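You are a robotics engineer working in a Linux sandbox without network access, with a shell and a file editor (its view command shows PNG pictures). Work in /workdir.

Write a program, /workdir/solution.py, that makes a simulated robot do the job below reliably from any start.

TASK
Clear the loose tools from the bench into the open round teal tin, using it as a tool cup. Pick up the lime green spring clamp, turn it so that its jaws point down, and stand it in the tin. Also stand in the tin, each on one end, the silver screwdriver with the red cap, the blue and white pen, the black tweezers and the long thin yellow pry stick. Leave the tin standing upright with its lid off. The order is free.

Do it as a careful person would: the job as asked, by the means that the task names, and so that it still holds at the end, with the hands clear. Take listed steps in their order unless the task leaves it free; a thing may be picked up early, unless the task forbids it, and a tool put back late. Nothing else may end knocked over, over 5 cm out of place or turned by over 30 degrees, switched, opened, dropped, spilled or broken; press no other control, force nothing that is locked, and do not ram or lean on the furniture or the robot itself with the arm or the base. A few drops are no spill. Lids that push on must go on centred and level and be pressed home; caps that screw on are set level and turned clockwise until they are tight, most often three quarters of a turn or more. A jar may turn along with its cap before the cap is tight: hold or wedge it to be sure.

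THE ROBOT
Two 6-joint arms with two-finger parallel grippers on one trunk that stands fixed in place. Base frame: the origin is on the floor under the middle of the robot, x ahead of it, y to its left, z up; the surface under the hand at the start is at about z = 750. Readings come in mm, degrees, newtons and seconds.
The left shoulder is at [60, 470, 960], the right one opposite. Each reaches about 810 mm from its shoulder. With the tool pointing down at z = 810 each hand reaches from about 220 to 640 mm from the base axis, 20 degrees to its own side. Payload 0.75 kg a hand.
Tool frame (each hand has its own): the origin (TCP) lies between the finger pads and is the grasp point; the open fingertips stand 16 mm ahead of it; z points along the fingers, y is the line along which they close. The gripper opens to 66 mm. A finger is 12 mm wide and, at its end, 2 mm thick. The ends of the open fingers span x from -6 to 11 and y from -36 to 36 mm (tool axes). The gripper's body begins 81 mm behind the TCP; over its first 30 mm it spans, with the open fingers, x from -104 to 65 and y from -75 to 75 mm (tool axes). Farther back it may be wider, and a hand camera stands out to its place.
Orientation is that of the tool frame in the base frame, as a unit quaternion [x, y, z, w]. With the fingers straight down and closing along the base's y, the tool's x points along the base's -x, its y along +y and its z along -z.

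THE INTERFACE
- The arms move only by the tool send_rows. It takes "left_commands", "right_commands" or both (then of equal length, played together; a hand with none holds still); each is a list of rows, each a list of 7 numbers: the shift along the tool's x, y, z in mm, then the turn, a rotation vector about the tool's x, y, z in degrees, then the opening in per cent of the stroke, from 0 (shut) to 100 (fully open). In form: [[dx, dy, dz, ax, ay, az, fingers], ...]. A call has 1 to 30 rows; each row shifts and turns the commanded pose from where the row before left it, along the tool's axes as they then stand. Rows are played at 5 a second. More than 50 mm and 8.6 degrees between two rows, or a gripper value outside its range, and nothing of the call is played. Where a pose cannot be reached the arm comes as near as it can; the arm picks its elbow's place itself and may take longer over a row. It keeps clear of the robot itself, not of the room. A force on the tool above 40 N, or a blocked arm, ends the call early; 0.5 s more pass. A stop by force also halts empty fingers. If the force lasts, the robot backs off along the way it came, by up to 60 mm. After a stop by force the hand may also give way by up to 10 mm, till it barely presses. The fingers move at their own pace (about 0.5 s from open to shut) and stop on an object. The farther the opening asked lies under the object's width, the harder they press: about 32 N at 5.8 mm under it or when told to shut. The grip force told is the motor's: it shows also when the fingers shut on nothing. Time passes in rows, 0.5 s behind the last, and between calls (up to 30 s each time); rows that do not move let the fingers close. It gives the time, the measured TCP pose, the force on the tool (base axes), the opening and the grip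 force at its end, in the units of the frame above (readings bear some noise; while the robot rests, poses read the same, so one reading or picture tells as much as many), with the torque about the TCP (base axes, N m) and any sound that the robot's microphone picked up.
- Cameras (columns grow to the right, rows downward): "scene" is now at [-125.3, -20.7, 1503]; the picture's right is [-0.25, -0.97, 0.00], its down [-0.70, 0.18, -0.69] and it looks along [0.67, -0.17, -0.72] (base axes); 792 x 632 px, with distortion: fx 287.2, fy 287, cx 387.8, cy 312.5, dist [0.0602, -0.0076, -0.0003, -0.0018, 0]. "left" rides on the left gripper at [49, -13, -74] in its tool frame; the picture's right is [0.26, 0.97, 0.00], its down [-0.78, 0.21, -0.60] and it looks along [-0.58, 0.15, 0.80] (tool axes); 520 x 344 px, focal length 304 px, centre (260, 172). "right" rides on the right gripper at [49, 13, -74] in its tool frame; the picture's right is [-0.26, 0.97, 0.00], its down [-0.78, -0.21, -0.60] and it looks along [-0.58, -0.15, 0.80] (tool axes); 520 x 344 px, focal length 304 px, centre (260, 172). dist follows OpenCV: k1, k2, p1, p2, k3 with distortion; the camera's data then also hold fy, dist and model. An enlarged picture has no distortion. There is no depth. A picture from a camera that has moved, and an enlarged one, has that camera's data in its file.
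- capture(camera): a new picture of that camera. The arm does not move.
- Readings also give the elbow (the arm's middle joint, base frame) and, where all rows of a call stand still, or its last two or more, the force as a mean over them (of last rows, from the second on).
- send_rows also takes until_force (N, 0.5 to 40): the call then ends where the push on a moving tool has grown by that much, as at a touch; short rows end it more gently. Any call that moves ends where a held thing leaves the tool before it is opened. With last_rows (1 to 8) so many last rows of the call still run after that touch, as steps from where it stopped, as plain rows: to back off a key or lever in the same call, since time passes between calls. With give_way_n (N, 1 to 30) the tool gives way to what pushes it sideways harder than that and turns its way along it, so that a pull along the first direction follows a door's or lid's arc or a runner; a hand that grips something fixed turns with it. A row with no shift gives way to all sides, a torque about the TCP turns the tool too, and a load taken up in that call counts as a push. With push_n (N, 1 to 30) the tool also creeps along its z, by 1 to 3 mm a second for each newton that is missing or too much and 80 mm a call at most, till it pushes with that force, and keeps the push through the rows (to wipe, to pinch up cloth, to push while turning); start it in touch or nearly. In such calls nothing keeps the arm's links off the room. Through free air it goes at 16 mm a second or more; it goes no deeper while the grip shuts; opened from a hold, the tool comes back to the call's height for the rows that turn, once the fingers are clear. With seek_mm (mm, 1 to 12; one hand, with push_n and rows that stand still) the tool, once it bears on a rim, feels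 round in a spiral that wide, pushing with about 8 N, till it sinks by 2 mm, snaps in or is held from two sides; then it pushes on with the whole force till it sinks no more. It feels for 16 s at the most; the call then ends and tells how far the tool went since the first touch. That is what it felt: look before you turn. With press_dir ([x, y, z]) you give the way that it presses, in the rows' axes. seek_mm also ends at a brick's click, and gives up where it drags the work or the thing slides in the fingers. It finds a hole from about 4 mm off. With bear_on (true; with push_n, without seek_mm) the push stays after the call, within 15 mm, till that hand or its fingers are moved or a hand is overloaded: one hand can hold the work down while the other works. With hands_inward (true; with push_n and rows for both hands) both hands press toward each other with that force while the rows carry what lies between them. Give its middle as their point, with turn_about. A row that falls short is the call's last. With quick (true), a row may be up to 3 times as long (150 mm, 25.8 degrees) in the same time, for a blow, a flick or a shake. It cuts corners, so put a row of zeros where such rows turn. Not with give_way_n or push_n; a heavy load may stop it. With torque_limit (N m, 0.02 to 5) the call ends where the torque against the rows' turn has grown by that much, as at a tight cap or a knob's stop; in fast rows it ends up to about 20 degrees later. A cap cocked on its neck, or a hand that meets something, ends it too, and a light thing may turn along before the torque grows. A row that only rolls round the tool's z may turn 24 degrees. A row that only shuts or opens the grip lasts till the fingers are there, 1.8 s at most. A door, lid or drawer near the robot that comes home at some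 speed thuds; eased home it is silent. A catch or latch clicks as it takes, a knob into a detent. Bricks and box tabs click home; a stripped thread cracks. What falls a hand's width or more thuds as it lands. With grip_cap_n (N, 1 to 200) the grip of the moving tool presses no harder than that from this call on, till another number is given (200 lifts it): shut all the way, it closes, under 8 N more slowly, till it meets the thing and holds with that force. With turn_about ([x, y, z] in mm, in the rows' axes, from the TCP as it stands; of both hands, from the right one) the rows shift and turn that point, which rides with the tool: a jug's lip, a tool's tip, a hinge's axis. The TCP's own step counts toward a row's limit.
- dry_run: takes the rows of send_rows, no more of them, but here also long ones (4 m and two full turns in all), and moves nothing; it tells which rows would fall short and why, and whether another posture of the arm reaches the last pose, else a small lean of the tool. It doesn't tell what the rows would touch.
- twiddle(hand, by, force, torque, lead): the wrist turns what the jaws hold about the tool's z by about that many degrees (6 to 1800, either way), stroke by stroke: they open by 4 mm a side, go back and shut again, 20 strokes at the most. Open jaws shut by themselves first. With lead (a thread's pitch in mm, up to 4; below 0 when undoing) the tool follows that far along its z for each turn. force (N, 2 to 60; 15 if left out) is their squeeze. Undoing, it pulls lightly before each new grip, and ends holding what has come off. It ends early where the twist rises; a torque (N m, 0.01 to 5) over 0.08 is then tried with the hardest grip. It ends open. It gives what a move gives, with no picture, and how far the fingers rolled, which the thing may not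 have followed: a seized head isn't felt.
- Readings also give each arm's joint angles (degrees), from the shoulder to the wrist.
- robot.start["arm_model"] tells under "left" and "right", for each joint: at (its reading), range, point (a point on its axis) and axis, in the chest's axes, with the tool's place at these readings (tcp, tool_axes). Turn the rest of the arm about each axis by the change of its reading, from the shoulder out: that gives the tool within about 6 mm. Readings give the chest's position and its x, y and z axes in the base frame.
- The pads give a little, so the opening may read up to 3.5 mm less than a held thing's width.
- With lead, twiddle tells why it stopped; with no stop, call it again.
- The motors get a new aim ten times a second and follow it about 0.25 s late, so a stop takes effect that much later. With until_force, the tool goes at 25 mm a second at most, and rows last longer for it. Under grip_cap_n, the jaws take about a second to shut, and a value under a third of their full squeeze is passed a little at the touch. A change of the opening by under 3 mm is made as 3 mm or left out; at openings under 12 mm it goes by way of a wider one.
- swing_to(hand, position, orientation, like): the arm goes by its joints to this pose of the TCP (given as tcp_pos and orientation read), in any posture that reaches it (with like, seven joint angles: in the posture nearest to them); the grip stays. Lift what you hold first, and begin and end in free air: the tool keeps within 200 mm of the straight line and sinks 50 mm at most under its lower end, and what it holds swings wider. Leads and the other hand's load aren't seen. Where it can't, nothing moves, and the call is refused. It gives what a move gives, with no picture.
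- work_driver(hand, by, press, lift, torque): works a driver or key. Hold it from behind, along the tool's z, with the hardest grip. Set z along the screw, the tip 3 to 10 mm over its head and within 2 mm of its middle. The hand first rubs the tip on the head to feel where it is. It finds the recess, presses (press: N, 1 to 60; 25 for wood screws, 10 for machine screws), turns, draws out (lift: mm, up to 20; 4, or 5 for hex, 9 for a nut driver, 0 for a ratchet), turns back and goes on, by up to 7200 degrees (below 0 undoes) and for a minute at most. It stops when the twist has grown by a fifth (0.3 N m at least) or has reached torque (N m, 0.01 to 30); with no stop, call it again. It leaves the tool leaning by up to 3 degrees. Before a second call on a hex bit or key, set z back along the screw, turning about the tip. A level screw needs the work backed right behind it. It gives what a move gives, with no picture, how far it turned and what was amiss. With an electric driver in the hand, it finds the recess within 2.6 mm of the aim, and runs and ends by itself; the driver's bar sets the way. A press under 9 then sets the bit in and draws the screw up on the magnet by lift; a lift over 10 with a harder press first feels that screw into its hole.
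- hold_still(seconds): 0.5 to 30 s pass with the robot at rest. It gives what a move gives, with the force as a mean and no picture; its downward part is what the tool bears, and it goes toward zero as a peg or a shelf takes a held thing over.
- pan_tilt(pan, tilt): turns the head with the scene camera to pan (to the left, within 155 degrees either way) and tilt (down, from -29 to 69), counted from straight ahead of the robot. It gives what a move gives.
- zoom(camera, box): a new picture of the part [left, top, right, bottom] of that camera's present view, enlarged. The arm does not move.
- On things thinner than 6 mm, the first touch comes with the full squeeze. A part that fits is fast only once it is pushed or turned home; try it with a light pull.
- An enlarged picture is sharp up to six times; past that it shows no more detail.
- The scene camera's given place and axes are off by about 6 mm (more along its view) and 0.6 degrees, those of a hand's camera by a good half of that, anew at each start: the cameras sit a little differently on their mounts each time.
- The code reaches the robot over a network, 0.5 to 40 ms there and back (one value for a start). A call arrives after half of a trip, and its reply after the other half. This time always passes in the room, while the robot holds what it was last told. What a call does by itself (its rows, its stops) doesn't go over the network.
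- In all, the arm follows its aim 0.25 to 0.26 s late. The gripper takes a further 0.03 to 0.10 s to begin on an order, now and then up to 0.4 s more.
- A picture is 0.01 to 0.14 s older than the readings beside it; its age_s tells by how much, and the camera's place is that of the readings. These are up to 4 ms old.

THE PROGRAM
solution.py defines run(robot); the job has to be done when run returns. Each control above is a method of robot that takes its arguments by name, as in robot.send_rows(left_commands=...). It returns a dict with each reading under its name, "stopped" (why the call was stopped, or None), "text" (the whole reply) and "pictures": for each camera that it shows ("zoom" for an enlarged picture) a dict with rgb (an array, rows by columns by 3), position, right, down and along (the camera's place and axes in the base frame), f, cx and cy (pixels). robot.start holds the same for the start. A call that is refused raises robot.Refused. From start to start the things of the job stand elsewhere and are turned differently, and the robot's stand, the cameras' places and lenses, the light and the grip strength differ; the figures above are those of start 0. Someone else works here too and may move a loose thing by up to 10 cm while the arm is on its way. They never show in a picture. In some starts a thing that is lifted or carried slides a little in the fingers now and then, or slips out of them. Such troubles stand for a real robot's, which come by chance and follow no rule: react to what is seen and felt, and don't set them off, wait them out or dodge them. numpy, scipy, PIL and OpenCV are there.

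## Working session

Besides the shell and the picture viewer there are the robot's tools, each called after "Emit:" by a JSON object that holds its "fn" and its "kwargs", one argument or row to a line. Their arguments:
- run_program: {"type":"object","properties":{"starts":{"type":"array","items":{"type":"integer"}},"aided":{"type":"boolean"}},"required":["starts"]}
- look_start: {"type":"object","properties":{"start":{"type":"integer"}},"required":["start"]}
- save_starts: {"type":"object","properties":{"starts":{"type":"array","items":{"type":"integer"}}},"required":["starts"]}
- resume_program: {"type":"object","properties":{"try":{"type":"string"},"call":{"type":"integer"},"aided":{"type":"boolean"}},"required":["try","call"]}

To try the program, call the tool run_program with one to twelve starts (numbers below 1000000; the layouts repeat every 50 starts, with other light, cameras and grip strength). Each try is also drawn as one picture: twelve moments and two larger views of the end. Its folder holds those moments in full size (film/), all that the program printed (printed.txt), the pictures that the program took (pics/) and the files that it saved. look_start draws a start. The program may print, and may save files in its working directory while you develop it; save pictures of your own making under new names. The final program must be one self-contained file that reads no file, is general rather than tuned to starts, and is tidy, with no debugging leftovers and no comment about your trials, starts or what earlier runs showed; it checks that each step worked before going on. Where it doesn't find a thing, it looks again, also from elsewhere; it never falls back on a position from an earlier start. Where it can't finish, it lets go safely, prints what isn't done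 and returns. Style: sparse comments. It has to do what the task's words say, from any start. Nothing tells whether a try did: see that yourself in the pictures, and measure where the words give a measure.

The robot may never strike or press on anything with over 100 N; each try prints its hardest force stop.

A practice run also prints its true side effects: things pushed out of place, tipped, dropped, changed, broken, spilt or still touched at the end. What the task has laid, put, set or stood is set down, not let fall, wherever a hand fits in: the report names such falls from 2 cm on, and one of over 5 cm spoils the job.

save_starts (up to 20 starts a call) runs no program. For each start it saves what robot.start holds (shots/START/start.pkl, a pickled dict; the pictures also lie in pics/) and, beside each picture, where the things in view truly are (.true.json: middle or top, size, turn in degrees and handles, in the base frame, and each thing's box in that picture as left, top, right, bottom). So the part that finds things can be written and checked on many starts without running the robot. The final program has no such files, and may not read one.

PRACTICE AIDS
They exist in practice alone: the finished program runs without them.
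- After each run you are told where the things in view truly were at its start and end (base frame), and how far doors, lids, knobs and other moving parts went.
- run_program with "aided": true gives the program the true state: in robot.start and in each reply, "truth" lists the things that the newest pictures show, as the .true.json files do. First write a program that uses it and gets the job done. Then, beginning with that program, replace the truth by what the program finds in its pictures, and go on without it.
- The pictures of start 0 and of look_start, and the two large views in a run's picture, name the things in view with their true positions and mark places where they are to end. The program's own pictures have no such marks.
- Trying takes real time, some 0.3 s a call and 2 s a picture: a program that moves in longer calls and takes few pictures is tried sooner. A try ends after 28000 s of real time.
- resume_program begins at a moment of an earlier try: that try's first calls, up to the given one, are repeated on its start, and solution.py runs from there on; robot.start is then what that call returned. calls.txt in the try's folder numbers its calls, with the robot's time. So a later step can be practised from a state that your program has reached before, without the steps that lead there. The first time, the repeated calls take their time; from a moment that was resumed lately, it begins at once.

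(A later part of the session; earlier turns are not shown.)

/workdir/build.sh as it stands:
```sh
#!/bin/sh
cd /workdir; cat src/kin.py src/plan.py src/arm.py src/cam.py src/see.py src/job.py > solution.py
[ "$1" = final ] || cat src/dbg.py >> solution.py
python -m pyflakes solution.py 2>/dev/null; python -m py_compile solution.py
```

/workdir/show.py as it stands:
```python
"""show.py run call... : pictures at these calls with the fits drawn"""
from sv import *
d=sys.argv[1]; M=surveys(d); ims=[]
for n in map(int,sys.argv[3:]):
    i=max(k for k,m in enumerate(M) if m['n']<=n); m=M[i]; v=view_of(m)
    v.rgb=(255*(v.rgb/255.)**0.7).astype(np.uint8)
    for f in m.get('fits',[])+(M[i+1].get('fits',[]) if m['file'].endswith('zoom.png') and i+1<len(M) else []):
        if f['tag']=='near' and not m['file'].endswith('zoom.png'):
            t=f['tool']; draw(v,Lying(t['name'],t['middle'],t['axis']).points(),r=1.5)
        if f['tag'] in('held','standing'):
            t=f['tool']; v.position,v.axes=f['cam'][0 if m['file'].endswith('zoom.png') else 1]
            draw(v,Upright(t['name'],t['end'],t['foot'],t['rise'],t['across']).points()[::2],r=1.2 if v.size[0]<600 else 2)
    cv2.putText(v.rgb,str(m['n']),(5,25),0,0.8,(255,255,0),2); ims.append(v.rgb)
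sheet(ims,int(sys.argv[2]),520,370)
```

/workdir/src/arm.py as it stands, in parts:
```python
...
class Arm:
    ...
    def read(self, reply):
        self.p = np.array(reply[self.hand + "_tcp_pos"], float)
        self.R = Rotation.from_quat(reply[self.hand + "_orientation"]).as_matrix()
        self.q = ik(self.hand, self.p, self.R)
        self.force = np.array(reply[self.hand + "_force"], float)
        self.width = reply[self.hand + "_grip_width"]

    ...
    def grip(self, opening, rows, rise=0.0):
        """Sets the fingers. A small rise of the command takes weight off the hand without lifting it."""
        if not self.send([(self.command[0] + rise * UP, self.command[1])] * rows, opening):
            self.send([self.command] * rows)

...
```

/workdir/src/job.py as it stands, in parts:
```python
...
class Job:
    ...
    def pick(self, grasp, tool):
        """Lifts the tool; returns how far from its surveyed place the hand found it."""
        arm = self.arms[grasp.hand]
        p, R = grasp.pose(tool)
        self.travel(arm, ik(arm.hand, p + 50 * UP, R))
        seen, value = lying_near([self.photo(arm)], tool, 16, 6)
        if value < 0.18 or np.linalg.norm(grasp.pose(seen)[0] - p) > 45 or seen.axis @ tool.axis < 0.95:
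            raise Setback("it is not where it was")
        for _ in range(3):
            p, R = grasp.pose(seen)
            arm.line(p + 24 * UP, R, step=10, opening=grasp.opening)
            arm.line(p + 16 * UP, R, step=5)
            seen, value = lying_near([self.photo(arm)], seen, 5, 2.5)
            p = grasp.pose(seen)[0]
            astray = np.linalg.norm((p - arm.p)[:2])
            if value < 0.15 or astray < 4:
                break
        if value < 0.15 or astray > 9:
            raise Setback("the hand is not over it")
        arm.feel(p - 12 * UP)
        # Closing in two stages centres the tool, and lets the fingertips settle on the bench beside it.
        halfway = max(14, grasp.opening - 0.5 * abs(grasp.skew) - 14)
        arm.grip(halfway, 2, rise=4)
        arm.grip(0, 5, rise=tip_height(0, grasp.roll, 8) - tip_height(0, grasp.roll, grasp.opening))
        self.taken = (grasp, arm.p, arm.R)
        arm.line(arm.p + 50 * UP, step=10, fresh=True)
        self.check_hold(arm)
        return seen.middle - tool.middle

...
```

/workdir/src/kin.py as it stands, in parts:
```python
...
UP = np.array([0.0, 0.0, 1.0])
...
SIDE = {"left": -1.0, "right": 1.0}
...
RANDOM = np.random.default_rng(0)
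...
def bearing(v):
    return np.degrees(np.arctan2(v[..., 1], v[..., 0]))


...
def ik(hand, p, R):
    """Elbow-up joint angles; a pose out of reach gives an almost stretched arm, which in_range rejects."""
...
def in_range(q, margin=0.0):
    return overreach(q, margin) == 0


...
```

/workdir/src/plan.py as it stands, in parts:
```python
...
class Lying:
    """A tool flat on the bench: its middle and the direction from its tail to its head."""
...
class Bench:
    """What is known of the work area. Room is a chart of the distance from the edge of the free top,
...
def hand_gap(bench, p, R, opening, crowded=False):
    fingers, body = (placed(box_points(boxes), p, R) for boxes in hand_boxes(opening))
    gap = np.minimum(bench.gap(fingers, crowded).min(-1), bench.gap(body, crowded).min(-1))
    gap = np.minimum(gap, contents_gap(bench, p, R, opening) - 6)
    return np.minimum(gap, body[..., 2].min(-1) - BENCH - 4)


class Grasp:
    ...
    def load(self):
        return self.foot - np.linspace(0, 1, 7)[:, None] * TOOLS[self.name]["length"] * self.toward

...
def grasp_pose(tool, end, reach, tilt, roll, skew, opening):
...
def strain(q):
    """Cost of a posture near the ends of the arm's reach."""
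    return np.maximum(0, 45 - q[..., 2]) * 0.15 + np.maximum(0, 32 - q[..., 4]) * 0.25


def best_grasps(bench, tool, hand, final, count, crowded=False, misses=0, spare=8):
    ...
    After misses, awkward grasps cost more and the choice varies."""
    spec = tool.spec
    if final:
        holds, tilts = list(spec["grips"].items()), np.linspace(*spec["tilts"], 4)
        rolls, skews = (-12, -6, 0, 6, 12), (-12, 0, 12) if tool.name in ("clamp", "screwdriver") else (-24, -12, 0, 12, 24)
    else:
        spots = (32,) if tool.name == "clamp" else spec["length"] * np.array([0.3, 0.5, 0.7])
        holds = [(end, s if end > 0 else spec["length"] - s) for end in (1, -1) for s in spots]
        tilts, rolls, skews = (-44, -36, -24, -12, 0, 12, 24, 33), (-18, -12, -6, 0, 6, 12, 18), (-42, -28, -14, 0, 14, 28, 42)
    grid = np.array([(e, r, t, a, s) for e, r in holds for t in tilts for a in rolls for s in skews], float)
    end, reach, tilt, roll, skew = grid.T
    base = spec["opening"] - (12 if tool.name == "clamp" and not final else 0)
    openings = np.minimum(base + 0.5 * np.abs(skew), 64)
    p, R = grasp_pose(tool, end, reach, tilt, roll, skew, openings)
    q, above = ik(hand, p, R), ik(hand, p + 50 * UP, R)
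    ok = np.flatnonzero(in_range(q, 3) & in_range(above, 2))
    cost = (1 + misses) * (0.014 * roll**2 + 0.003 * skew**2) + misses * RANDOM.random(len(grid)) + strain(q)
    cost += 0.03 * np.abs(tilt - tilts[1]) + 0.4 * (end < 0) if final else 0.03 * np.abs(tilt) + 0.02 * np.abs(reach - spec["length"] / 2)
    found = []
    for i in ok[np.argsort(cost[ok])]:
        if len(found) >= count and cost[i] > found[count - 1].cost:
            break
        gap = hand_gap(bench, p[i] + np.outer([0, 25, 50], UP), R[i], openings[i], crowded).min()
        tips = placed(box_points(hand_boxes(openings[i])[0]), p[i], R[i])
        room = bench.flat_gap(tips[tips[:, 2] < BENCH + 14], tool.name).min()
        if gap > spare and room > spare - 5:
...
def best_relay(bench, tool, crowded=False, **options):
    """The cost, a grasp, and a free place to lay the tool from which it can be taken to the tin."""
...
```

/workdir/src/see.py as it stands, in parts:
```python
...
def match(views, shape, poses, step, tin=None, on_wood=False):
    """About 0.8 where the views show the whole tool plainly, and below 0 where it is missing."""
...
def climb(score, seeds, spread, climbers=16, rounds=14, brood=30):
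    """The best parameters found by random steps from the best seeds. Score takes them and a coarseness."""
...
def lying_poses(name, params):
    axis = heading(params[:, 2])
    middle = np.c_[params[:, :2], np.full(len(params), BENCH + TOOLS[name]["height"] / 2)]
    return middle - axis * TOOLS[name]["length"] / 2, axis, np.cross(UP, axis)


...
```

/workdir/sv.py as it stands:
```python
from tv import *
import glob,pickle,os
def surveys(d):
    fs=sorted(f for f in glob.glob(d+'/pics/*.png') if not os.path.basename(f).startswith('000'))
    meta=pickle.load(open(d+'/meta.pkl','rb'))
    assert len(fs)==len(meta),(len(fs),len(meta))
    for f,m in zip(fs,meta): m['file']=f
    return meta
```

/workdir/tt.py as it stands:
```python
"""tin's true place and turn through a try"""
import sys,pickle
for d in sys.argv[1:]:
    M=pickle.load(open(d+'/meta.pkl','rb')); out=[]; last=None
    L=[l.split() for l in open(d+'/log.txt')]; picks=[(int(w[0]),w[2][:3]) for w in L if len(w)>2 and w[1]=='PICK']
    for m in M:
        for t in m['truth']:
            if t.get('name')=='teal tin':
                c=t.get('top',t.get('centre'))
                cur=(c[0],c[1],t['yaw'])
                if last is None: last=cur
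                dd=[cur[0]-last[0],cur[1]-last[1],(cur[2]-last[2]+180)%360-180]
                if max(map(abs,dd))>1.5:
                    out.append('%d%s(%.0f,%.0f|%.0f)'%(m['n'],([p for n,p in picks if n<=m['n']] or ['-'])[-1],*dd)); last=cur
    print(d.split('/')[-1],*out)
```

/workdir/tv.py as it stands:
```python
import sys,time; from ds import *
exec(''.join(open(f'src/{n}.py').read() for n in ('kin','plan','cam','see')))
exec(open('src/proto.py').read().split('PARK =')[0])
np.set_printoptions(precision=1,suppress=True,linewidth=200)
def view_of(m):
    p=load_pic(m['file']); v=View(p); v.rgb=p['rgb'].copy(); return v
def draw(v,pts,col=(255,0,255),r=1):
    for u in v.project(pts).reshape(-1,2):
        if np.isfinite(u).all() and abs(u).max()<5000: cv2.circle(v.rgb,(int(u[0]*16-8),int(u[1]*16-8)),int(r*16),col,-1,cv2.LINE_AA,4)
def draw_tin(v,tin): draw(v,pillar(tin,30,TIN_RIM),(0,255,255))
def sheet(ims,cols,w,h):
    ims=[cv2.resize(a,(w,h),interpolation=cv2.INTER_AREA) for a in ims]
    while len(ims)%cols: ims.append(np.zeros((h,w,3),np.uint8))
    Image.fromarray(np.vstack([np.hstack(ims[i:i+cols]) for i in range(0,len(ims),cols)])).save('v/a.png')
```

```bash
cd /workdir && python ev.py runs/024_* && python tt.py runs/024_* && grep -v TEXT runs/024_start64/log.txt | cut -c1-150 | awk '/PICK clamp/{f=1} /PICK (tw|st|sc|pe)/{f=0} f' | grep -v SURVEY; grep -h "lifted" -B6 runs/024_*/log.txt | grep -A6 "PICK screw" | grep lifted
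```

```text
024_start59 relay claR claL z8 relay tweL tweL z1 stiL <323:notin 56> z-2 relay scrL scrL <432:held 0.12> <432:held 0.13> <436:held 0.10> <436:held 0.12> z-1 relay penR penL z-0 t=713
024_start61 relay claR <33:resync> claL z9 tweL z-1 stiL z3 scrL <253:held 0.11> <253:held 0.11> <253:notin unseen> <260:held 0.14> <264:held 0.20> z4 penL z1 t=445
024_start62 relay claR claL z7 tweL z7 stiL z8 scrL <274:held 0.15> <278:held 0.20> z8 relay penR penL z7 t=503
024_start63 relay claR claR z8 relay tweL tweL z-2 stiL z-0 relay scrL scrL <<327:STOP (left hand): the force on the tool passed its limit>> z7 penL z-0 t=522
024_start64 relay claR <14:near 0.20> <<21:it is not in the fingers>> relay claR <33:near 0.15> <<33:the hand is not over it>> relay claR <42:near 0.16> <45:near 0.23> <<51:STOP (right hand): the force on the tool passed its limit>> <<54:it is not in the fingers>> tweL z-1 stiL z2 scrL <220:held 0.14> z-1 relay penR penL z-2 relay claR <367:near 0.18> <<367:it is not where it was>> relay claR <373:near 0.17> <<373:it is not where it was>> relay claR <379:near 0.21> <<398:it is not in the fingers>> t=481
024_start65 claR z6 tweL z4 stiL z1 scrL z8 penL z2 t=408
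024_start66 relay claL claL z9 tweL z0 stiL z-1 scrL <264:nofeel> z2 penR z-0 <378:sti 0.04> <378:scr 0.02> t=435
024_start67 claR z9 relay stiL tweL z-4 stiL <<188:STOP (left hand): the force on the tool passed its limit>> z2 scrL <270:held 0.21> z-5 penR z4 t=457
024_start59
024_start61
024_start62 171twe(-2,-1|0)
024_start63 270sti(-3,0|-1) 436pen(-2,0|10)
024_start64
024_start65
024_start66 376pen(0,2|-4)
024_start67 383pen(0,2|-2)
  6 PICK clamp right [-1.0 45.0 -36.0 12.0 -42.0 8.5]
  8   near 0.46 [-15.6 22.4] -12.99
 11   near 0.30 [-5.7 2.3] -2.21
 14   near 0.20 [-3.3 -1.1] 0.74
 18   felt True [-0.3 -1.9 -13.6] astray [2.9 -1.1] force [7.9 5.5 10.9]
 21 SETBACK it is not in the fingers
 25 RELAY to [460.0 5.0] 0.00
 25 PICK clamp right [-1.0 45.0 -44.0 18.0 -28.0 16.4]
 27   near 0.55 [-5.5 27.7] -7.97
 30   near 0.29 [-3.5 2.4] -4.69
 33   near 0.15 [-4.9 0.1] -2.79
 33 SETBACK the hand is not over it
 37 RELAY to [460.0 5.0] 0.00
 37 PICK clamp right [-1.0 45.0 -44.0 6.0 -42.0 21.0]
 39   near 0.36 [-9.0 32.5] -17.52
 42   near 0.16 [-7.8 1.8] -1.54
 45   near 0.23 [-3.4 -6.0] 1.48
 48   near 0.31 [3.7 -3.8] 0.27
 51 STOP stopped in row 1 (right hand): the force on the tool passed its limit at 40 N (the readings are from after the stop); the commanded pose is n
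 51   felt True [0.5 -0.3 -11.5] astray [-1.7 0.6] force [4.7 3.2 1.2]
 54 SETBACK it is not in the fingers
365 PICK clamp right [-1.0 45.0 -44.0 12.0 -28.0 23.2]
367   near 0.18 [-6.5 17.8] -9.52
367 SETBACK it is not where it was
371 RELAY to [460.0 5.0] 0.00
371 PICK clamp right [-1.0 45.0 -44.0 12.0 -28.0 26.6]
373   near 0.17 [-6.9 7.7] -10.30
373 SETBACK it is not where it was
377 RELAY to [460.0 5.0] 0.00
377 PICK clamp right [-1.0 45.0 -44.0 12.0 -28.0 30.0]
379   near 0.21 [-6.9 16.1] -10.80
382   near 0.30 [-5.1 -5.0] -3.02
385   near 0.42 [-0.1 -4.7] -3.23
388   near 0.54 [-0.6 -7.3] -1.35
395   felt True [2.5 -4.0 -9.9] astray [-0.1 1.7] force [-14.5 -8.4 11.2]
398 SETBACK it is not in the fingers
402 END t=481
393   lifted 7.30 grip z 0.80
425   lifted 10.00 grip z -0.18
246   lifted 9.90 grip z -3.29
267   lifted 9.60 grip z -1.48
294   lifted 7.20 grip z -1.88
213   lifted 9.60 grip z -1.57
234   lifted 9.60 grip z 0.32
267   lifted 7.20 grip z -13.08
263   lifted 9.60 grip z 4.58
```

```bash
cd /workdir && python show.py runs/024_start64 3 5 8 11 14 39 48 382 385 388 && sed -n 3,22p runs/024_start64/trace.txt | cut -c1-150; grep -m3 SURVEY runs/024_start64/log.txt | sed 's/.*tin \[/tin [/'; ls -d runs/*start14; python ev.py runs/01[3-9]*start14
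```

```text
  7 r travel<pick    p [606.0 -56.1 809.6] cmd-p [-1.7 4.2 4.4] F [-3.5 -1.5 6.0] w 66.0/66 g 0 q [ 34  59  49  18  39 -51]
  9 r line<pick      p [593.8 -33.3 790.9] cmd-p [-0.6 7.4 9.0] F [-18.3 -15.0 5.8] w 61.1/61 g 0 q [ 39  60  51   1  32 -23]
 10 r line<pick      p [593.0 -30.3 784.3] cmd-p [-1.9 7.7 8.7] F [-21.4 -16.9 4.2] w 61.1/61 g 0 q [ 39  61  51   1  31 -22]
 12 r line<pick      p [586.3 -30.6 784.9] cmd-p [1.2 10.8 36.1] F [23.3 19.0 -7.8] w 61.1/61 g 0 q [ 40  60  53  -3  31 -17]
 13 r line<pick      p [586.4 -26.0 790.6] cmd-p [3.3 10.8 34.4] F [0.7 0.6 -5.0] w 61.1/61 g 0 q [ 41  59  52  -3  31 -17]
 15 r line<feel      p [585.8 -27.2 780.7] cmd-p [-2.7 5.7 1.5] F [3.9 3.0 4.4] w 61.1/61 g 0 q [ 41  60  53  -3  30 -17]
 16 r feel<pick      p [585.5 -27.8 777.9] cmd-p [-3.6 6.4 2.3] F [5.2 2.8 5.1] w 61.1/61 g 0 q [ 41  60  53  -3  30 -17]
 17 r feel<pick      p [586.0 -27.9 777.2] cmd-p [-5.1 7.0 1.0] F [0.6 -1.6 7.8] w 61.1/61 g 0 q [ 41  61  53  -4  30 -16]
 18 r feel<pick      p [586.1 -27.9 777.0] cmd-p [-6.4 7.4 -0.8] F [7.9 5.5 10.9] w 60.7/61 g 0 q [ 41  61  53  -4  30 -16]
 19 r grip<pick      p [583.9 -27.6 773.2] cmd-p [-4.2 7.1 7.0] F [12.4 10.2 2.9] w 25.7/26 g 0 q [ 41  61  53  -4  29 -16]
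 20 r grip<pick      p [583.2 -27.6 769.2] cmd-p [-3.5 7.1 5.5] F [5.6 5.0 4.4] w 0.0/0 g 26 q [ 41  61  53  -3  29 -16]
 21 r line<pick      p [581.2 -31.5 807.5] cmd-p [4.6 8.9 37.8] F [0.0 1.7 -7.9] w 0.0/0 g 26 q [ 41  57  54  -4  34 -17]
 22 r travel<park    p [301.8 -486.7 1005.6] cmd-p [-3.1 1.5 -0.4] F [11.7 1.1 2.4] w 66.0/66 g 0 q [ -4 -28 128   0  70   0]
 26 r travel<pick    p [610.7 -56.5 812.1] cmd-p [-1.7 3.6 3.2] F [1.2 0.6 5.3] w 66.0/66 g 0 q [ 31  58  55  41  33 -84]
 28 r line<pick      p [607.6 -28.9 792.1] cmd-p [-0.5 6.7 7.9] F [-17.7 -11.6 6.3] w 54.1/54 g 0 q [ 35  61  53  31  25 -67]
 29 r line<pick      p [606.6 -25.5 786.1] cmd-p [-1.4 5.5 6.3] F [-4.9 -3.4 5.3] w 54.1/54 g 0 q [ 36  62  53  32  23 -68]
 31 r line<pick      p [601.6 -24.5 786.1] cmd-p [2.8 7.7 36.0] F [22.6 14.8 -9.7] w 54.1/54 g 0 q [ 37  60  55  23  21 -56]
 32 r line<pick      p [604.0 -22.4 791.0] cmd-p [3.7 9.3 35.9] F [-2.5 -2.0 -5.5] w 54.1/54 g 0 q [ 37  60  55  24  21 -56]
 34 r travel<park    p [303.6 -486.8 1004.0] cmd-p [-5.1 -1.2 1.2] F [11.7 0.7 1.5] w 66.0/66 g 0 q [ -3 -28 128  -1  70   1]
 38 r travel<pick    p [610.8 -53.7 808.6] cmd-p [-1.3 1.4 1.7] F [1.5 0.4 4.2] w 66.0/66 g 0 q [ 32  59  53  33  34 -58]
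tin [562.6 86.5 750.0] cla[615.4 -52.4 112.0] twe[534.3 257.8 11.0] pen[512.2 -205.9 -20.7] sti[506.6 353.4 169.2] scr[492.3 160.2 -91.1]
tin [562.7 86.6 750.0] cla[619.7 -50.6 107.2] twe[534.1 257.8 11.0] pen[512.7 -205.6 -21.1] sti[506.6 353.4 169.1] scr[492.3 160.2 -91.1]
tin [562.6 86.5 750.0] cla[619.7 -50.6 107.0] twe[534.1 257.8 11.0] pen[512.3 -206.1 -20.5] sti[506.5 353.4 169.2] scr[492.3 160.2 -91.1]
runs/012_start14Traceback (most recent call last):
  File "/workdir/ev.py", line 4, in <module>
    L=open(d+'/log.txt').read().splitlines(); out=[]; cur=''
      ~~~~^^^^^^^^^^^^^^
FileNotFoundError: [Errno 2] No such file or directory: 'runs/01[3-9]*start14/log.txt'
```

View /workdir/v/a.png

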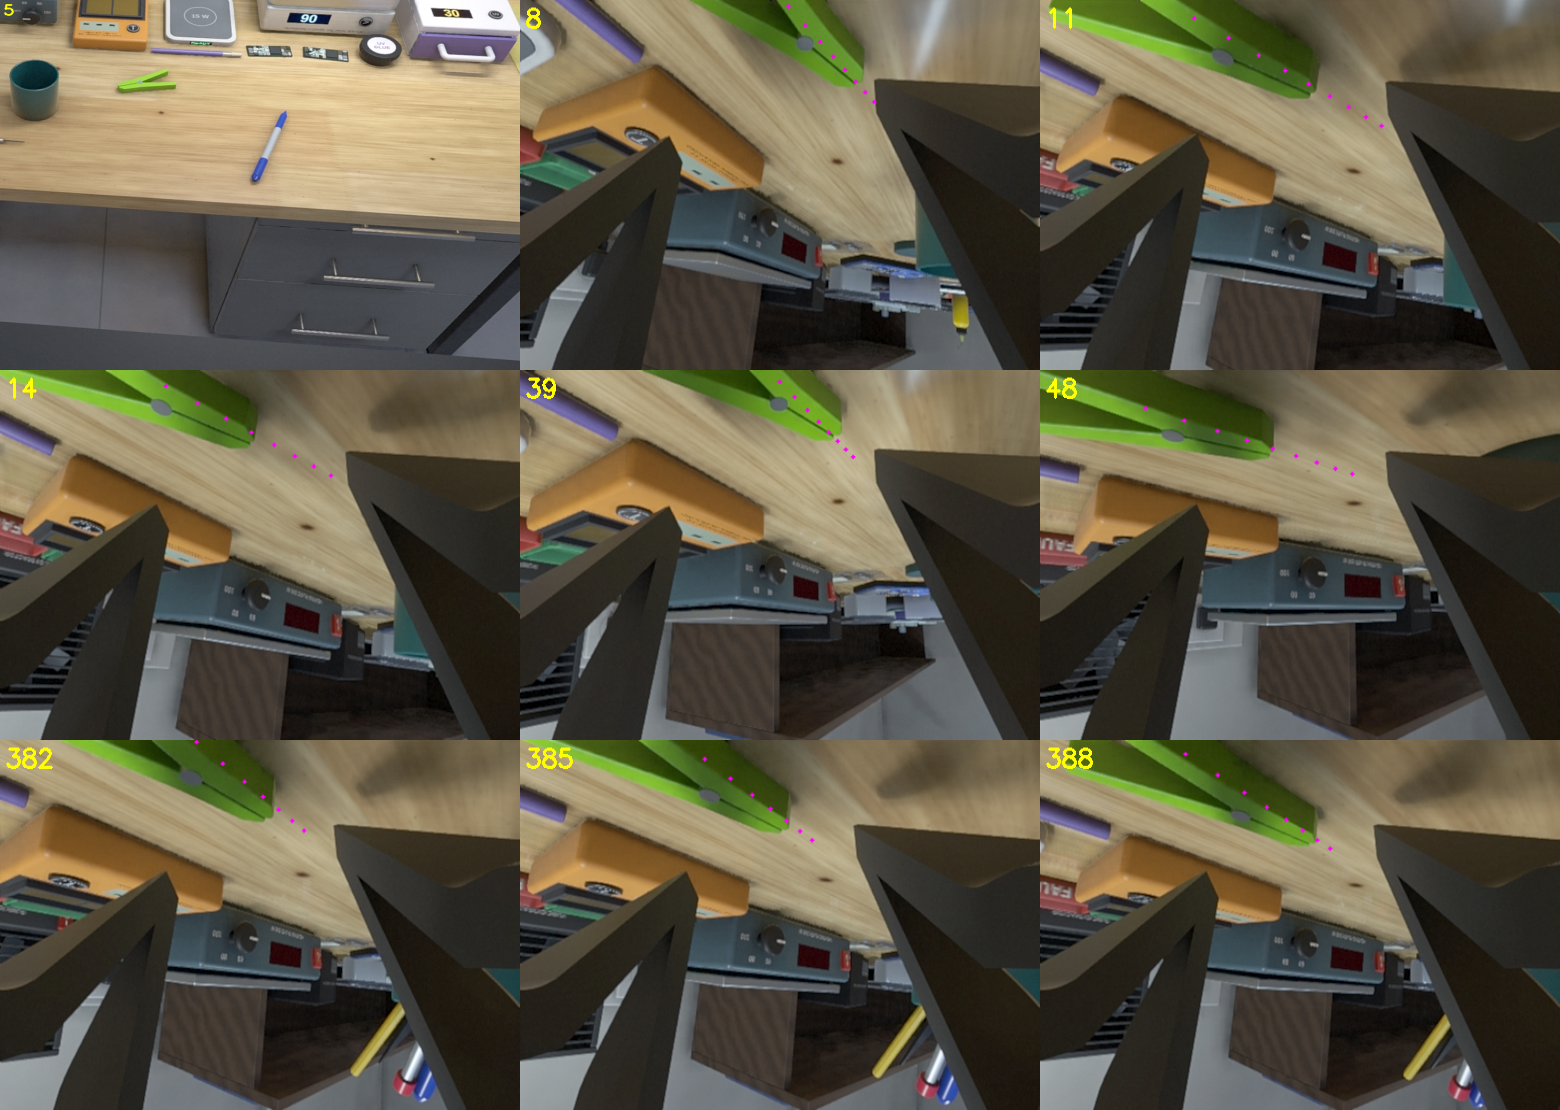

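```bash
cd /workdir && for d in runs/01[5-9]* runs/02[014]*; do grep -A4 "PICK" $d/log.txt | awk -v d=${d#runs/} '/PICK/{if(s)print s; s=""; split($0,a,"["); n=split(a[2],b," "); if(b[3]<0 || b[4]>6 || b[4]<-6 || b[5]>24 || b[5]<-24) s=d" "$3" "$4" ["a[2]; next} /near/{if(s)s=s" "$3} END{if(s)print s}'; done; cat tplan2.py | head -60
```

```text
017_start10 clamp right [1.0 32.0 24.0 6.0 28.0 6.3] 0.77 0.81 0.82
017_start15 clamp right [1.0 32.0 -12.0 -18.0 0.0 6.8] 0.55 0.71 0.70
017_start17 stick left [-1.0 37.2 -36.0 0.0 0.0 4.9] 0.43 0.63 0.64
017_start9 tweezers left [1.0 78.4 -24.0 0.0 14.0 1.8] 0.37 0.60
018_start52 clamp right [1.0 32.0 -24.0 0.0 0.0 0.8] 0.59 0.81
021_start52 clamp right [1.0 32.0 -24.0 0.0 0.0 0.8] 0.58 0.81 0.82
021_start58 pen right [1.0 40.8 -36.0 -6.0 14.0 2.7] 0.67 0.81 0.79
021_start59 clamp left [1.0 70.0 22.3 -12.0 0.0 2.2] 0.81 0.51
021_start59 pen right [1.0 68.0 -12.0 0.0 0.0 0.4] 0.43 0.58 0.64 0.61
021_start60 clamp right [1.0 32.0 12.0 6.0 28.0 6.0] 0.83 0.84 0.85 0.85
024_start59 clamp left [1.0 70.0 22.3 -12.0 0.0 2.2] 0.80 0.49 0.54
024_start63 tweezers left [-1.0 56.0 -12.0 0.0 0.0 0.4] 0.58 0.61
024_start64 clamp right [-1.0 45.0 -36.0 12.0 -42.0 8.5] 0.46 0.30 0.20
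024_start64 clamp right [-1.0 45.0 -44.0 18.0 -28.0 16.4] 0.55 0.29 0.15
024_start64 clamp right [-1.0 45.0 -44.0 6.0 -42.0 21.0] 0.36 0.16 0.23 0.31
024_start64 clamp right [-1.0 45.0 -44.0 12.0 -28.0 23.2] 0.18
024_start64 clamp right [-1.0 45.0 -44.0 12.0 -28.0 26.6] 0.17
024_start64 clamp right [-1.0 45.0 -44.0 12.0 -28.0 30.0] 0.21 0.30 0.42 0.54
024_start67 stick left [-1.0 37.2 -36.0 0.0 0.0 2.8] 0.34 0.64
exec(open('tplan.py').read().split("if __name__")[0]+open('src/cam.py').read())
for s in range(20):
    b=bench_of(s); t0=time.time()
    c,g,sp=best_relay(b,b.lying['clamp'])
    f=best_final(b,sp)
    print(s,round(c,1),g.hand,g.tilt,sp.middle,bearing(sp.axis).round(),f.hand,round(f.cost,1),f.azimuth,[None if watch_posture(b,h) is None else watch_posture(b,h).round().tolist() for h in SIDE],round(time.time()-t0,1))
print(fk('left',np.array([-4.0, -28.0, 128.0, 0.0, 70.0, 0.0]))[0])grep: runs/019_start52/log.txt: No such file or directory
grep: runs/020_start52/log.txt: No such file or directory
```

```bash
cd /workdir && cat sv.py | head -40; cat > t13.py <<'E'
from sv import *
import pickle
B=pickle.load(open('runs/024_start64/bench.pkl','rb'))
b=Bench(); b.tin,b.lid=B['tin'],B['lid']; b.room,b.headroom=B['room'].astype(float),B['headroom'].astype(float)
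b.lying={n:Lying(n,*v) for n,v in B['lying'].items()}
tool=b.lying['clamp']; rows=[]
for hand in SIDE:
  for end,reach in ((1,32),(-1,45)):
    for tilt in (-44,-36,-24,-12,0,12,24,33,38):
      for roll in (-24,-18,-12,-6,0,6,12,18,24):
        for skew in (-56,-42,-28,-14,0,14,28,42,56):
            o=min(40+0.5*abs(skew),64); p,R=grasp_pose(tool,end,reach,tilt,roll,skew,o)
            q,ab=ik(hand,p,R),ik(hand,p+50*UP,R)
            if in_range(q,3) and in_range(ab,2):
                gap=hand_gap(b,p+np.outer([0,25,50],UP),R,o).min()
                if gap>1: rows.append((round(0.014*roll**2+0.003*skew**2+float(strain(q)),1),hand,end,tilt,roll,skew,round(gap),q.round()))
for r in sorted(rows,key=lambda r:r[0]):
    if r[3]>-30: print(r)
E
python t13.py | head -30
```

```text
from tv import *
import glob,pickle,os
def surveys(d):
    fs=sorted(f for f in glob.glob(d+'/pics/*.png') if not os.path.basename(f).startswith('000'))
    meta=pickle.load(open(d+'/meta.pkl','rb'))
    assert len(fs)==len(meta),(len(fs),len(meta))
    for f,m in zip(fs,meta): m['file']=f
    return meta
(6.9, 'right', 1, 38, -18, -28, 21, array([31., 63., 51., 37., 35., 96.]))
(7.5, 'right', 1, 38, -12, -42, 22, array([ 33.,  62.,  53.,  28.,  31., 120.]))
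(10.3, 'right', 1, 33, -18, -42, 35, array([ 36.,  61.,  53.,  11.,  30., 133.]))
(10.4, 'right', 1, 24, -24, -28, 39, array([ 36.,  63.,  47.,   5.,  37., 124.]))
(10.8, 'right', 1, 38, -6, -56, 21, array([ 35.,  61.,  54.,  18.,  29., 144.]))
(11.2, 'right', 1, 33, -24, -28, 33, array([ 34.,  60.,  55.,  25.,  29., 105.]))
(11.4, 'right', 1, 33, -12, -56, 34, array([ 37.,  62.,  50.,   1.,  33., 157.]))
(11.7, 'right', 1, 38, -24, -28, 21, array([32., 60., 57., 39., 27., 90.]))
(11.8, 'right', 1, 38, -18, -42, 22, array([ 34.,  59.,  58.,  23.,  24., 120.]))
(13.4, 'right', 1, 24, -24, -42, 39, array([ 39.,  63.,  46., -10.,  38., 150.]))
(13.4, 'right', 1, 38, -12, -56, 22, array([ 36.,  60.,  57.,   7.,  24., 151.]))
(14.5, 'right', 1, 33, -18, -56, 35, array([ 39.,  61.,  53., -10.,  30., 165.]))
(15.5, 'right', 1, 33, -24, -42, 34, array([ 37.,  59.,  58.,   1.,  24., 139.]))
(16.8, 'right', 1, 38, -18, -56, 23, array([ 38.,  59.,  59.,  -7.,  21., 161.]))
(17.1, 'right', 1, 38, -24, -42, 22, array([ 36.,  58.,  62.,  16.,  17., 124.]))
(17.5, 'right', -1, 24, 24, 56, 51, array([  39.,   63.,   46.,   -8.,   38., -119.]))
(17.7, 'right', -1, 33, 24, 56, 35, array([  42.,   61.,   53.,  -28.,   31., -100.]))
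(18.1, 'right', -1, 38, 24, 56, 23, array([ 43.,  61.,  56., -41.,  30., -86.]))
```

```bash
cd /workdir && cat tv.py | head -30; cat > t14.py <<'E'
from sv import *
import sys
def near4(views, tool, off, askew, dz, tiltsd=0):
    thought, doubt = np.array([*tool.middle[:2], bearing(tool.axis), 0]), np.array([off, off, askew, dz])
    cam=views[0].position
    def poses(params):
        t,a,c=lying_poses(tool.name, params)
        mid=np.c_[params[:,:2],np.full(len(params),tool.middle[2])]
        return t+(cam-mid)/(cam-mid)[:,2:]*params[:,3:], a, c
    def score(params, step):
        value = match(views, tool.name, poses(params), step)
        t,a,c=poses(params); m=t+a*tool.spec['length']/2
        return value - 0.01 * (((np.c_[m[:,:2],params[:,2:]] - thought) / doubt)**2).sum(1)
    found, value = climb(score, thought + 1.4 * doubt * RANDOM.normal(size=(5000, 4)), np.array([2.5, 2.5, 2.5,2.5]), 8)
    t,a,c=poses(found[None])
    return t[0],a[0],found[3],value
ims=[]
for d,ns in (('runs/024_start64',(8,11,14,39,42,382,385,388)),):
    M=surveys(d)
    for n in ns:
        m=[m for m in M if m['n']==n][0]; v=view_of(m); f=[f for f in m['fits'] if f['tag']=='near'][0]
        pr=Lying(f['prior']['name'],f['prior']['middle'],f['prior']['axis'])
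        t,a,dz,val=near4([v],pr,20,6,8)
        print(n,val.round(2),dz.round(1),(t+a*38.5-f['tool']['middle']).round(1),bearing(a).round(1),bearing(f['tool']['axis']).round(1),'cam z',(v.position[2]-750).round())
        v.rgb=(255*(v.rgb/255.)**0.7).astype(np.uint8); draw(v,t+np.linspace(0,77,9)[:,None]*a,r=1.5); ims.append(v.rgb)
sheet(ims,3,520,344)
E
python t14.py
```

```text
import sys,time; from ds import *
exec(''.join(open(f'src/{n}.py').read() for n in ('kin','plan','cam','see')))
exec(open('src/proto.py').read().split('PARK =')[0])
np.set_printoptions(precision=1,suppress=True,linewidth=200)
def view_of(m):
    p=load_pic(m['file']); v=View(p); v.rgb=p['rgb'].copy(); return v
def draw(v,pts,col=(255,0,255),r=1):
    for u in v.project(pts).reshape(-1,2):
        if np.isfinite(u).all() and abs(u).max()<5000: cv2.circle(v.rgb,(int(u[0]*16-8),int(u[1]*16-8)),int(r*16),col,-1,cv2.LINE_AA,4)
def draw_tin(v,tin): draw(v,pillar(tin,30,TIN_RIM),(0,255,255))
def sheet(ims,cols,w,h):
    ims=[cv2.resize(a,(w,h),interpolation=cv2.INTER_AREA) for a in ims]
    while len(ims)%cols: ims.append(np.zeros((h,w,3),np.uint8))
    Image.fromarray(np.vstack([np.hstack(ims[i:i+cols]) for i in range(0,len(ims),cols)])).save('v/a.png')
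8 0.48 -7.4 [ 2.6 12.5 -7.4] 98.7 99.0 cam z 90.0
11 0.41 -11.0 [ 11.8  -7.7 -11. ] 94.1 96.8 cam z 63.0
14 0.29 -4.1 [  4.5 -13.3  -4.1] 89.2 97.6 cam z 69.0
39 0.39 -2.9 [ 2.   5.1 -2.9] 89.2 89.5 cam z 79.0
42 0.3 -11.6 [ 19.2  -0.9 -11.6] 76.2 88.0 cam z 50.0
382 0.4 -4.7 [ 7.   1.5 -4.7] 78.3 83.7 cam z 57.0
385 0.51 -8.0 [12.2 10.7 -8. ] 79.3 80.5 cam z 56.0
388 0.65 -11.6 [ 18.6  17.1 -11.6] 82.5 79.2 cam z 53.0
```

```bash
cd /workdir && python - <<'E'
p='src/plan.py'; s=open(p).read()
s=s.replace('''        tilts, rolls, skews = (-44, -36, -24, -12, 0, 12, 24, 33), (-18, -12, -6, 0, 6, 12, 18), (-42, -28, -14, 0, 14, 28, 42)
''','''        tilts, rolls, skews = (-44, -36, -24, -12, 0, 12, 24, 33, 38), range(-24, 25, 6), range(-42, 43, 14)
''')
s=s.replace('''    cost = (1 + misses) * (0.014 * roll**2 + 0.003 * skew**2) + misses * RANDOM.random(len(grid)) + strain(q)
''','''    # Tilted backward, the hand's camera sees the tool at a grazing angle.
    awkward = 0.014 * roll**2 + 0.003 * skew**2 + 0.005 * np.minimum(0, tilt + 6)**2
    cost = (1 + misses) * awkward + 2 * misses * RANDOM.random(len(grid)) + strain(q)
''')
open(p,'w').write(s)
E
./build.sh; cat > t15.py <<'E'
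from sv import *
import pickle,glob
def load(d):
    B=pickle.load(open(d+'/bench.pkl','rb'))
    b=Bench(); b.tin,b.lid=B['tin'],B['lid']; b.room,b.headroom=B['room'].astype(float),B['headroom'].astype(float)
    b.lying={n:Lying(n,*v) for n,v in B['lying'].items()}; return b
if __name__=='__main__':
  b=load('runs/024_start64')
  for m in (0,1,1,2,3):
    c,g,s=best_relay(b,b.lying['clamp'],misses=m); print(m,round(c,1),g.hand,g.end,g.tilt,g.roll,g.skew,g.opening,s.middle,bearing(s.axis))
E
python t15.py; for r in 63 67; do grep -B22 -A3 STOP runs/024_start$r/log.txt | grep -v -e TEXT -e SURVEY| cut -c1-140 | tail -9; n=$(grep STOP runs/024_start$r/log.txt | awk '{print $1}'); awk -v n=$n '$1>=n-9 && $1<=n+3' runs/024_start$r/trace.txt | cut -c1-140; done
```

```text
0 13.5 right 1.0 38.0 -18.0 -28.0 54.0 [460.   5. 755.] 0.0
1 20.9 right 1.0 38.0 -18.0 -28.0 54.0 [460.   5. 755.] 0.0
1 20.6 right 1.0 38.0 -18.0 -28.0 54.0 [460.   5. 755.] 0.0
2 28.2 right 1.0 38.0 -18.0 -28.0 54.0 [460.   5. 755.] 0.0
3 34.8 right 1.0 38.0 -18.0 -28.0 54.0 [460.   5. 755.] 0.0
310 PICK screwdriver left [1.0 121.0 19.0 0.0 0.0 0.2]
312   near 0.41 [4.1 -7.7] 1.34
315   near 0.45 [1.9 4.9] 1.23
318   near 0.42 [0.0 -0.4] -0.06
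326   felt True [3.0 -1.1 -13.1] astray [1.4 -0.2] force [3.1 -0.5 9.7]
327 STOP stopped in row 2 (left hand): the force on the tool passed its limit at 40 N (the readings are from after the stop); the commanded 
330   lifted 9.90 grip z 3.03
334   align 0.79 tin 0.68 [413.2 81.6] [2.3 -3.3 -0.9] [-2.0 -6.1 2.6]
334     in clamp 0.80 [2.3 14.3 3.0] lean 3@104
319 l line<feel      p [382.2 290.7 780.1] cmd-p [3.4 0.4 -3.1] F [-10.0 3.7 6.0] w 31.9/32 g 0 q [ 19  24 119  31  40  68]
320 l feel<pick      p [383.8 290.0 778.8] cmd-p [2.4 0.8 -3.8] F [-9.2 3.6 5.4] w 31.9/32 g 0 q [ 19  25 118  31  40  68]
321 l feel<pick      p [384.1 289.9 776.5] cmd-p [1.9 1.0 -3.5] F [-9.9 3.8 6.3] w 31.9/32 g 0 q [ 19  25 118  31  40  68]
322 l feel<pick      p [384.8 289.8 775.1] cmd-p [1.0 1.2 -4.1] F [-6.9 1.8 5.9] w 31.9/32 g 0 q [ 19  25 118  31  39  68]
323 l feel<pick      p [385.9 289.4 773.6] cmd-p [-0.7 1.7 -4.6] F [1.1 -0.2 5.6] w 31.9/32 g 0 q [ 19  26 118  32  39  67]
324 l feel<pick      p [386.2 289.3 771.8] cmd-p [-2.1 2.2 -4.8] F [3.2 -0.9 5.3] w 31.9/32 g 0 q [ 19  26 118  32  39  67]
325 l feel<pick      p [385.3 289.8 771.1] cmd-p [-2.4 2.1 -6.1] F [3.9 -0.1 5.9] w 31.9/32 g 0 q [ 19  26 118  32  38  67]
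326 l feel<pick      p [384.9 289.9 769.2] cmd-p [-2.9 2.1 -6.2] F [3.1 -0.5 9.7] w 32.3/32 g 1 q [ 19  26 119  32  38  66]
327 l grip<pick      p [381.8 290.5 769.1] cmd-p [0.2 1.5 -2.1] F [-3.8 0.1 3.1] w 22.0/18 g 0 q [ 19  26 119  32  38  66]
328 l grip<pick      p [382.1 290.4 769.3] cmd-p [-0.3 0.1 -0.2] F [-2.6 1.1 0.3] w 18.2/18 g 0 q [ 19  26 119  32  38  67]
329 l grip<pick      p [382.2 290.4 769.3] cmd-p [-0.4 0.1 -0.2] F [-2.4 0.9 0.0] w 9.9/0 g 27 q [ 19  26 119  32  38  67]
330 l line<pick      p [382.4 291.3 819.5] cmd-p [4.0 -2.2 9.5] F [-1.2 0.3 -10.5] w 9.9/0 g 27 q [ 19  18 118  27  45  72]
171 PICK stick left [1.0 107.0 19.0 0.0 0.0 0.2]
173   near 0.44 [-4.2 -1.3] 7.75
176   near 0.44 [0.9 3.3] -0.18
179   near 0.42 [0.3 0.1] -0.00
187   felt True [-1.5 2.6 -13.1] astray [-0.4 0.8] force [-3.9 3.4 11.5]
188 STOP stopped in row 2 (left hand): the force on the tool passed its limit at 40 N (the readings are from after the stop); the commanded 
191   lifted 3.60 grip z 3.03
195   align 0.78 tin 0.69 [441.8 45.0] [-1.2 -6.2 3.6] [-0.8 -2.6 6.3]
195     in clamp 0.93 [-1.1 4.8 3.1] lean 12@70
180 l line<feel      p [404.1 258.1 780.5] cmd-p [-3.1 4.7 -6.1] F [2.7 -2.2 6.4] w 25.6/26 g 0 q [ 23  26 115  32  35  87]
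181 l feel<pick      p [403.7 258.0 778.6] cmd-p [-3.1 5.5 -6.2] F [2.8 -1.5 6.3] w 25.6/26 g 0 q [ 23  26 115  33  35  86]
182 l feel<pick      p [403.6 258.0 777.2] cmd-p [-3.2 6.2 -6.8] F [3.6 -1.1 6.2] w 25.6/26 g 0 q [ 23  27 115  33  35  86]
183 l feel<pick      p [402.9 258.8 775.8] cmd-p [-2.7 6.2 -7.4] F [4.0 -1.5 6.3] w 25.6/26 g 0 q [ 23  27 115  33  35  86]
184 l feel<pick      p [402.3 259.3 773.0] cmd-p [-2.0 6.0 -6.6] F [-0.4 -0.6 6.3] w 25.6/26 g 0 q [ 23  27 115  33  35  86]
185 l feel<pick      p [402.9 260.0 771.4] cmd-p [-2.2 5.5 -7.0] F [0.9 -1.7 5.9] w 25.6/26 g 0 q [ 23  27 116  33  34  85]
186 l feel<pick      p [402.6 260.5 769.3] cmd-p [-1.8 4.8 -6.9] F [-0.8 0.7 8.1] w 25.6/26 g 0 q [ 23  28 116  34  34  85]
187 l feel<pick      p [402.8 260.4 769.3] cmd-p [-1.7 4.5 -8.9] F [-3.9 3.4 11.5] w 25.8/26 g 1 q [ 23  28 115  34  34  85]
188 l grip<pick      p [400.6 260.6 769.2] cmd-p [0.5 4.3 -4.8] F [0.6 -0.1 2.6] w 14.4/14 g 2 q [ 23  28 116  34  34  84]
189 l grip<pick      p [400.6 260.6 769.2] cmd-p [0.0 0.0 0.0] F [1.3 -1.0 1.1] w 14.4/14 g 2 q [ 23  28 116  34  34  84]
190 l grip<pick      p [400.8 260.6 769.3] cmd-p [-0.2 0.0 -0.1] F [-0.4 1.6 0.2] w 3.6/0 g 33 q [ 23  28 116  34  35  85]
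191 l line<pick      p [399.7 261.4 818.4] cmd-p [5.3 -2.5 11.7] F [-2.2 1.1 -11.3] w 3.6/0 g 33 q [ 23  20 115  28  41  92]
```

```bash
cd /workdir && python - <<'E'
p='src/plan.py'; s=open(p).read()
s=s.replace('''    cost = (1 + misses) * awkward + 2 * misses * RANDOM.random(len(grid)) + strain(q)
''','''    variety = np.repeat(RANDOM.random(len(holds) * len(tilts)), len(rolls) * len(skews))
    cost = (1 + misses) * awkward + 5 * misses * variety + strain(q)
''')
open(p,'w').write(s)
p='src/job.py'; s=open(p).read()
s=s.replace('''        # Closing in two stages centres the tool, and lets the fingertips settle on the bench beside it.
        halfway = max(14, grasp.opening - 0.5 * abs(grasp.skew) - 14)
        arm.grip(halfway, 2, rise=4)
''','''        arm.grip(grasp.opening, 1, rise=4)
        # Closing in two stages centres the tool, and lets the fingertips settle on the bench beside it.
        arm.grip(max(14, grasp.opening - 0.5 * abs(grasp.skew) - 14), 2)
''')
open(p,'w').write(s)
E
./build.sh; python t15.py; for r in 59 61 62 64 67; do grep -A14 "PICK screwdriver.*121" runs/024_start$r/log.txt | grep held | tr '\n' ' '; echo; done; python show.py runs/024_start61 4 252 253 259 260 263 264; 
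```

```text
0 13.5 right 1.0 38.0 -18.0 -28.0 54.0 [460.   5. 755.] 0.0
1 20.8 right 1.0 38.0 -18.0 -28.0 54.0 [460.   5. 755.] 0.0
1 24.8 right 1.0 38.0 -18.0 -28.0 54.0 [460.   5. 755.] 0.0
2 30.1 right 1.0 38.0 -18.0 -28.0 54.0 [460.   5. 755.] 0.0
3 39.3 right 1.0 38.0 -18.0 -28.0 54.0 [460.   5. 755.] 0.0
432   held 0.12 [8.5 -6.4 -3.3] 4.2 deg tin 0.66 432   held 0.13 [8.8 -6.1 -3.3] 4.6 deg tin 0.66 436   held 0.10 [1.1 1.0 -2.5] 1.0 deg tin 0.65 436   held 0.12 [0.9 1.0 -2.8] 1.3 deg tin 0.65 
253   held 0.11 [7.2 -9.3 1.0] 2.8 deg tin 0.70 253   held 0.11 [7.6 -9.2 1.4] 2.9 deg tin 0.70 
274   held 0.15 [29.6 5.0 5.7] 6.6 deg tin 0.72 278   held 0.20 [-2.1 0.3 2.1] 1.0 deg tin 0.72 
220   held 0.14 [21.7 -11.1 2.3] 4.8 deg tin 0.86 224   held 0.26 [1.2 1.9 0.0] 0.5 deg tin 0.85 
270   held 0.21 [22.5 1.1 -12.9] 6.0 deg tin 0.65 274   held 0.24 [-8.6 -6.1 5.2] 0.8 deg tin 0.65 
```

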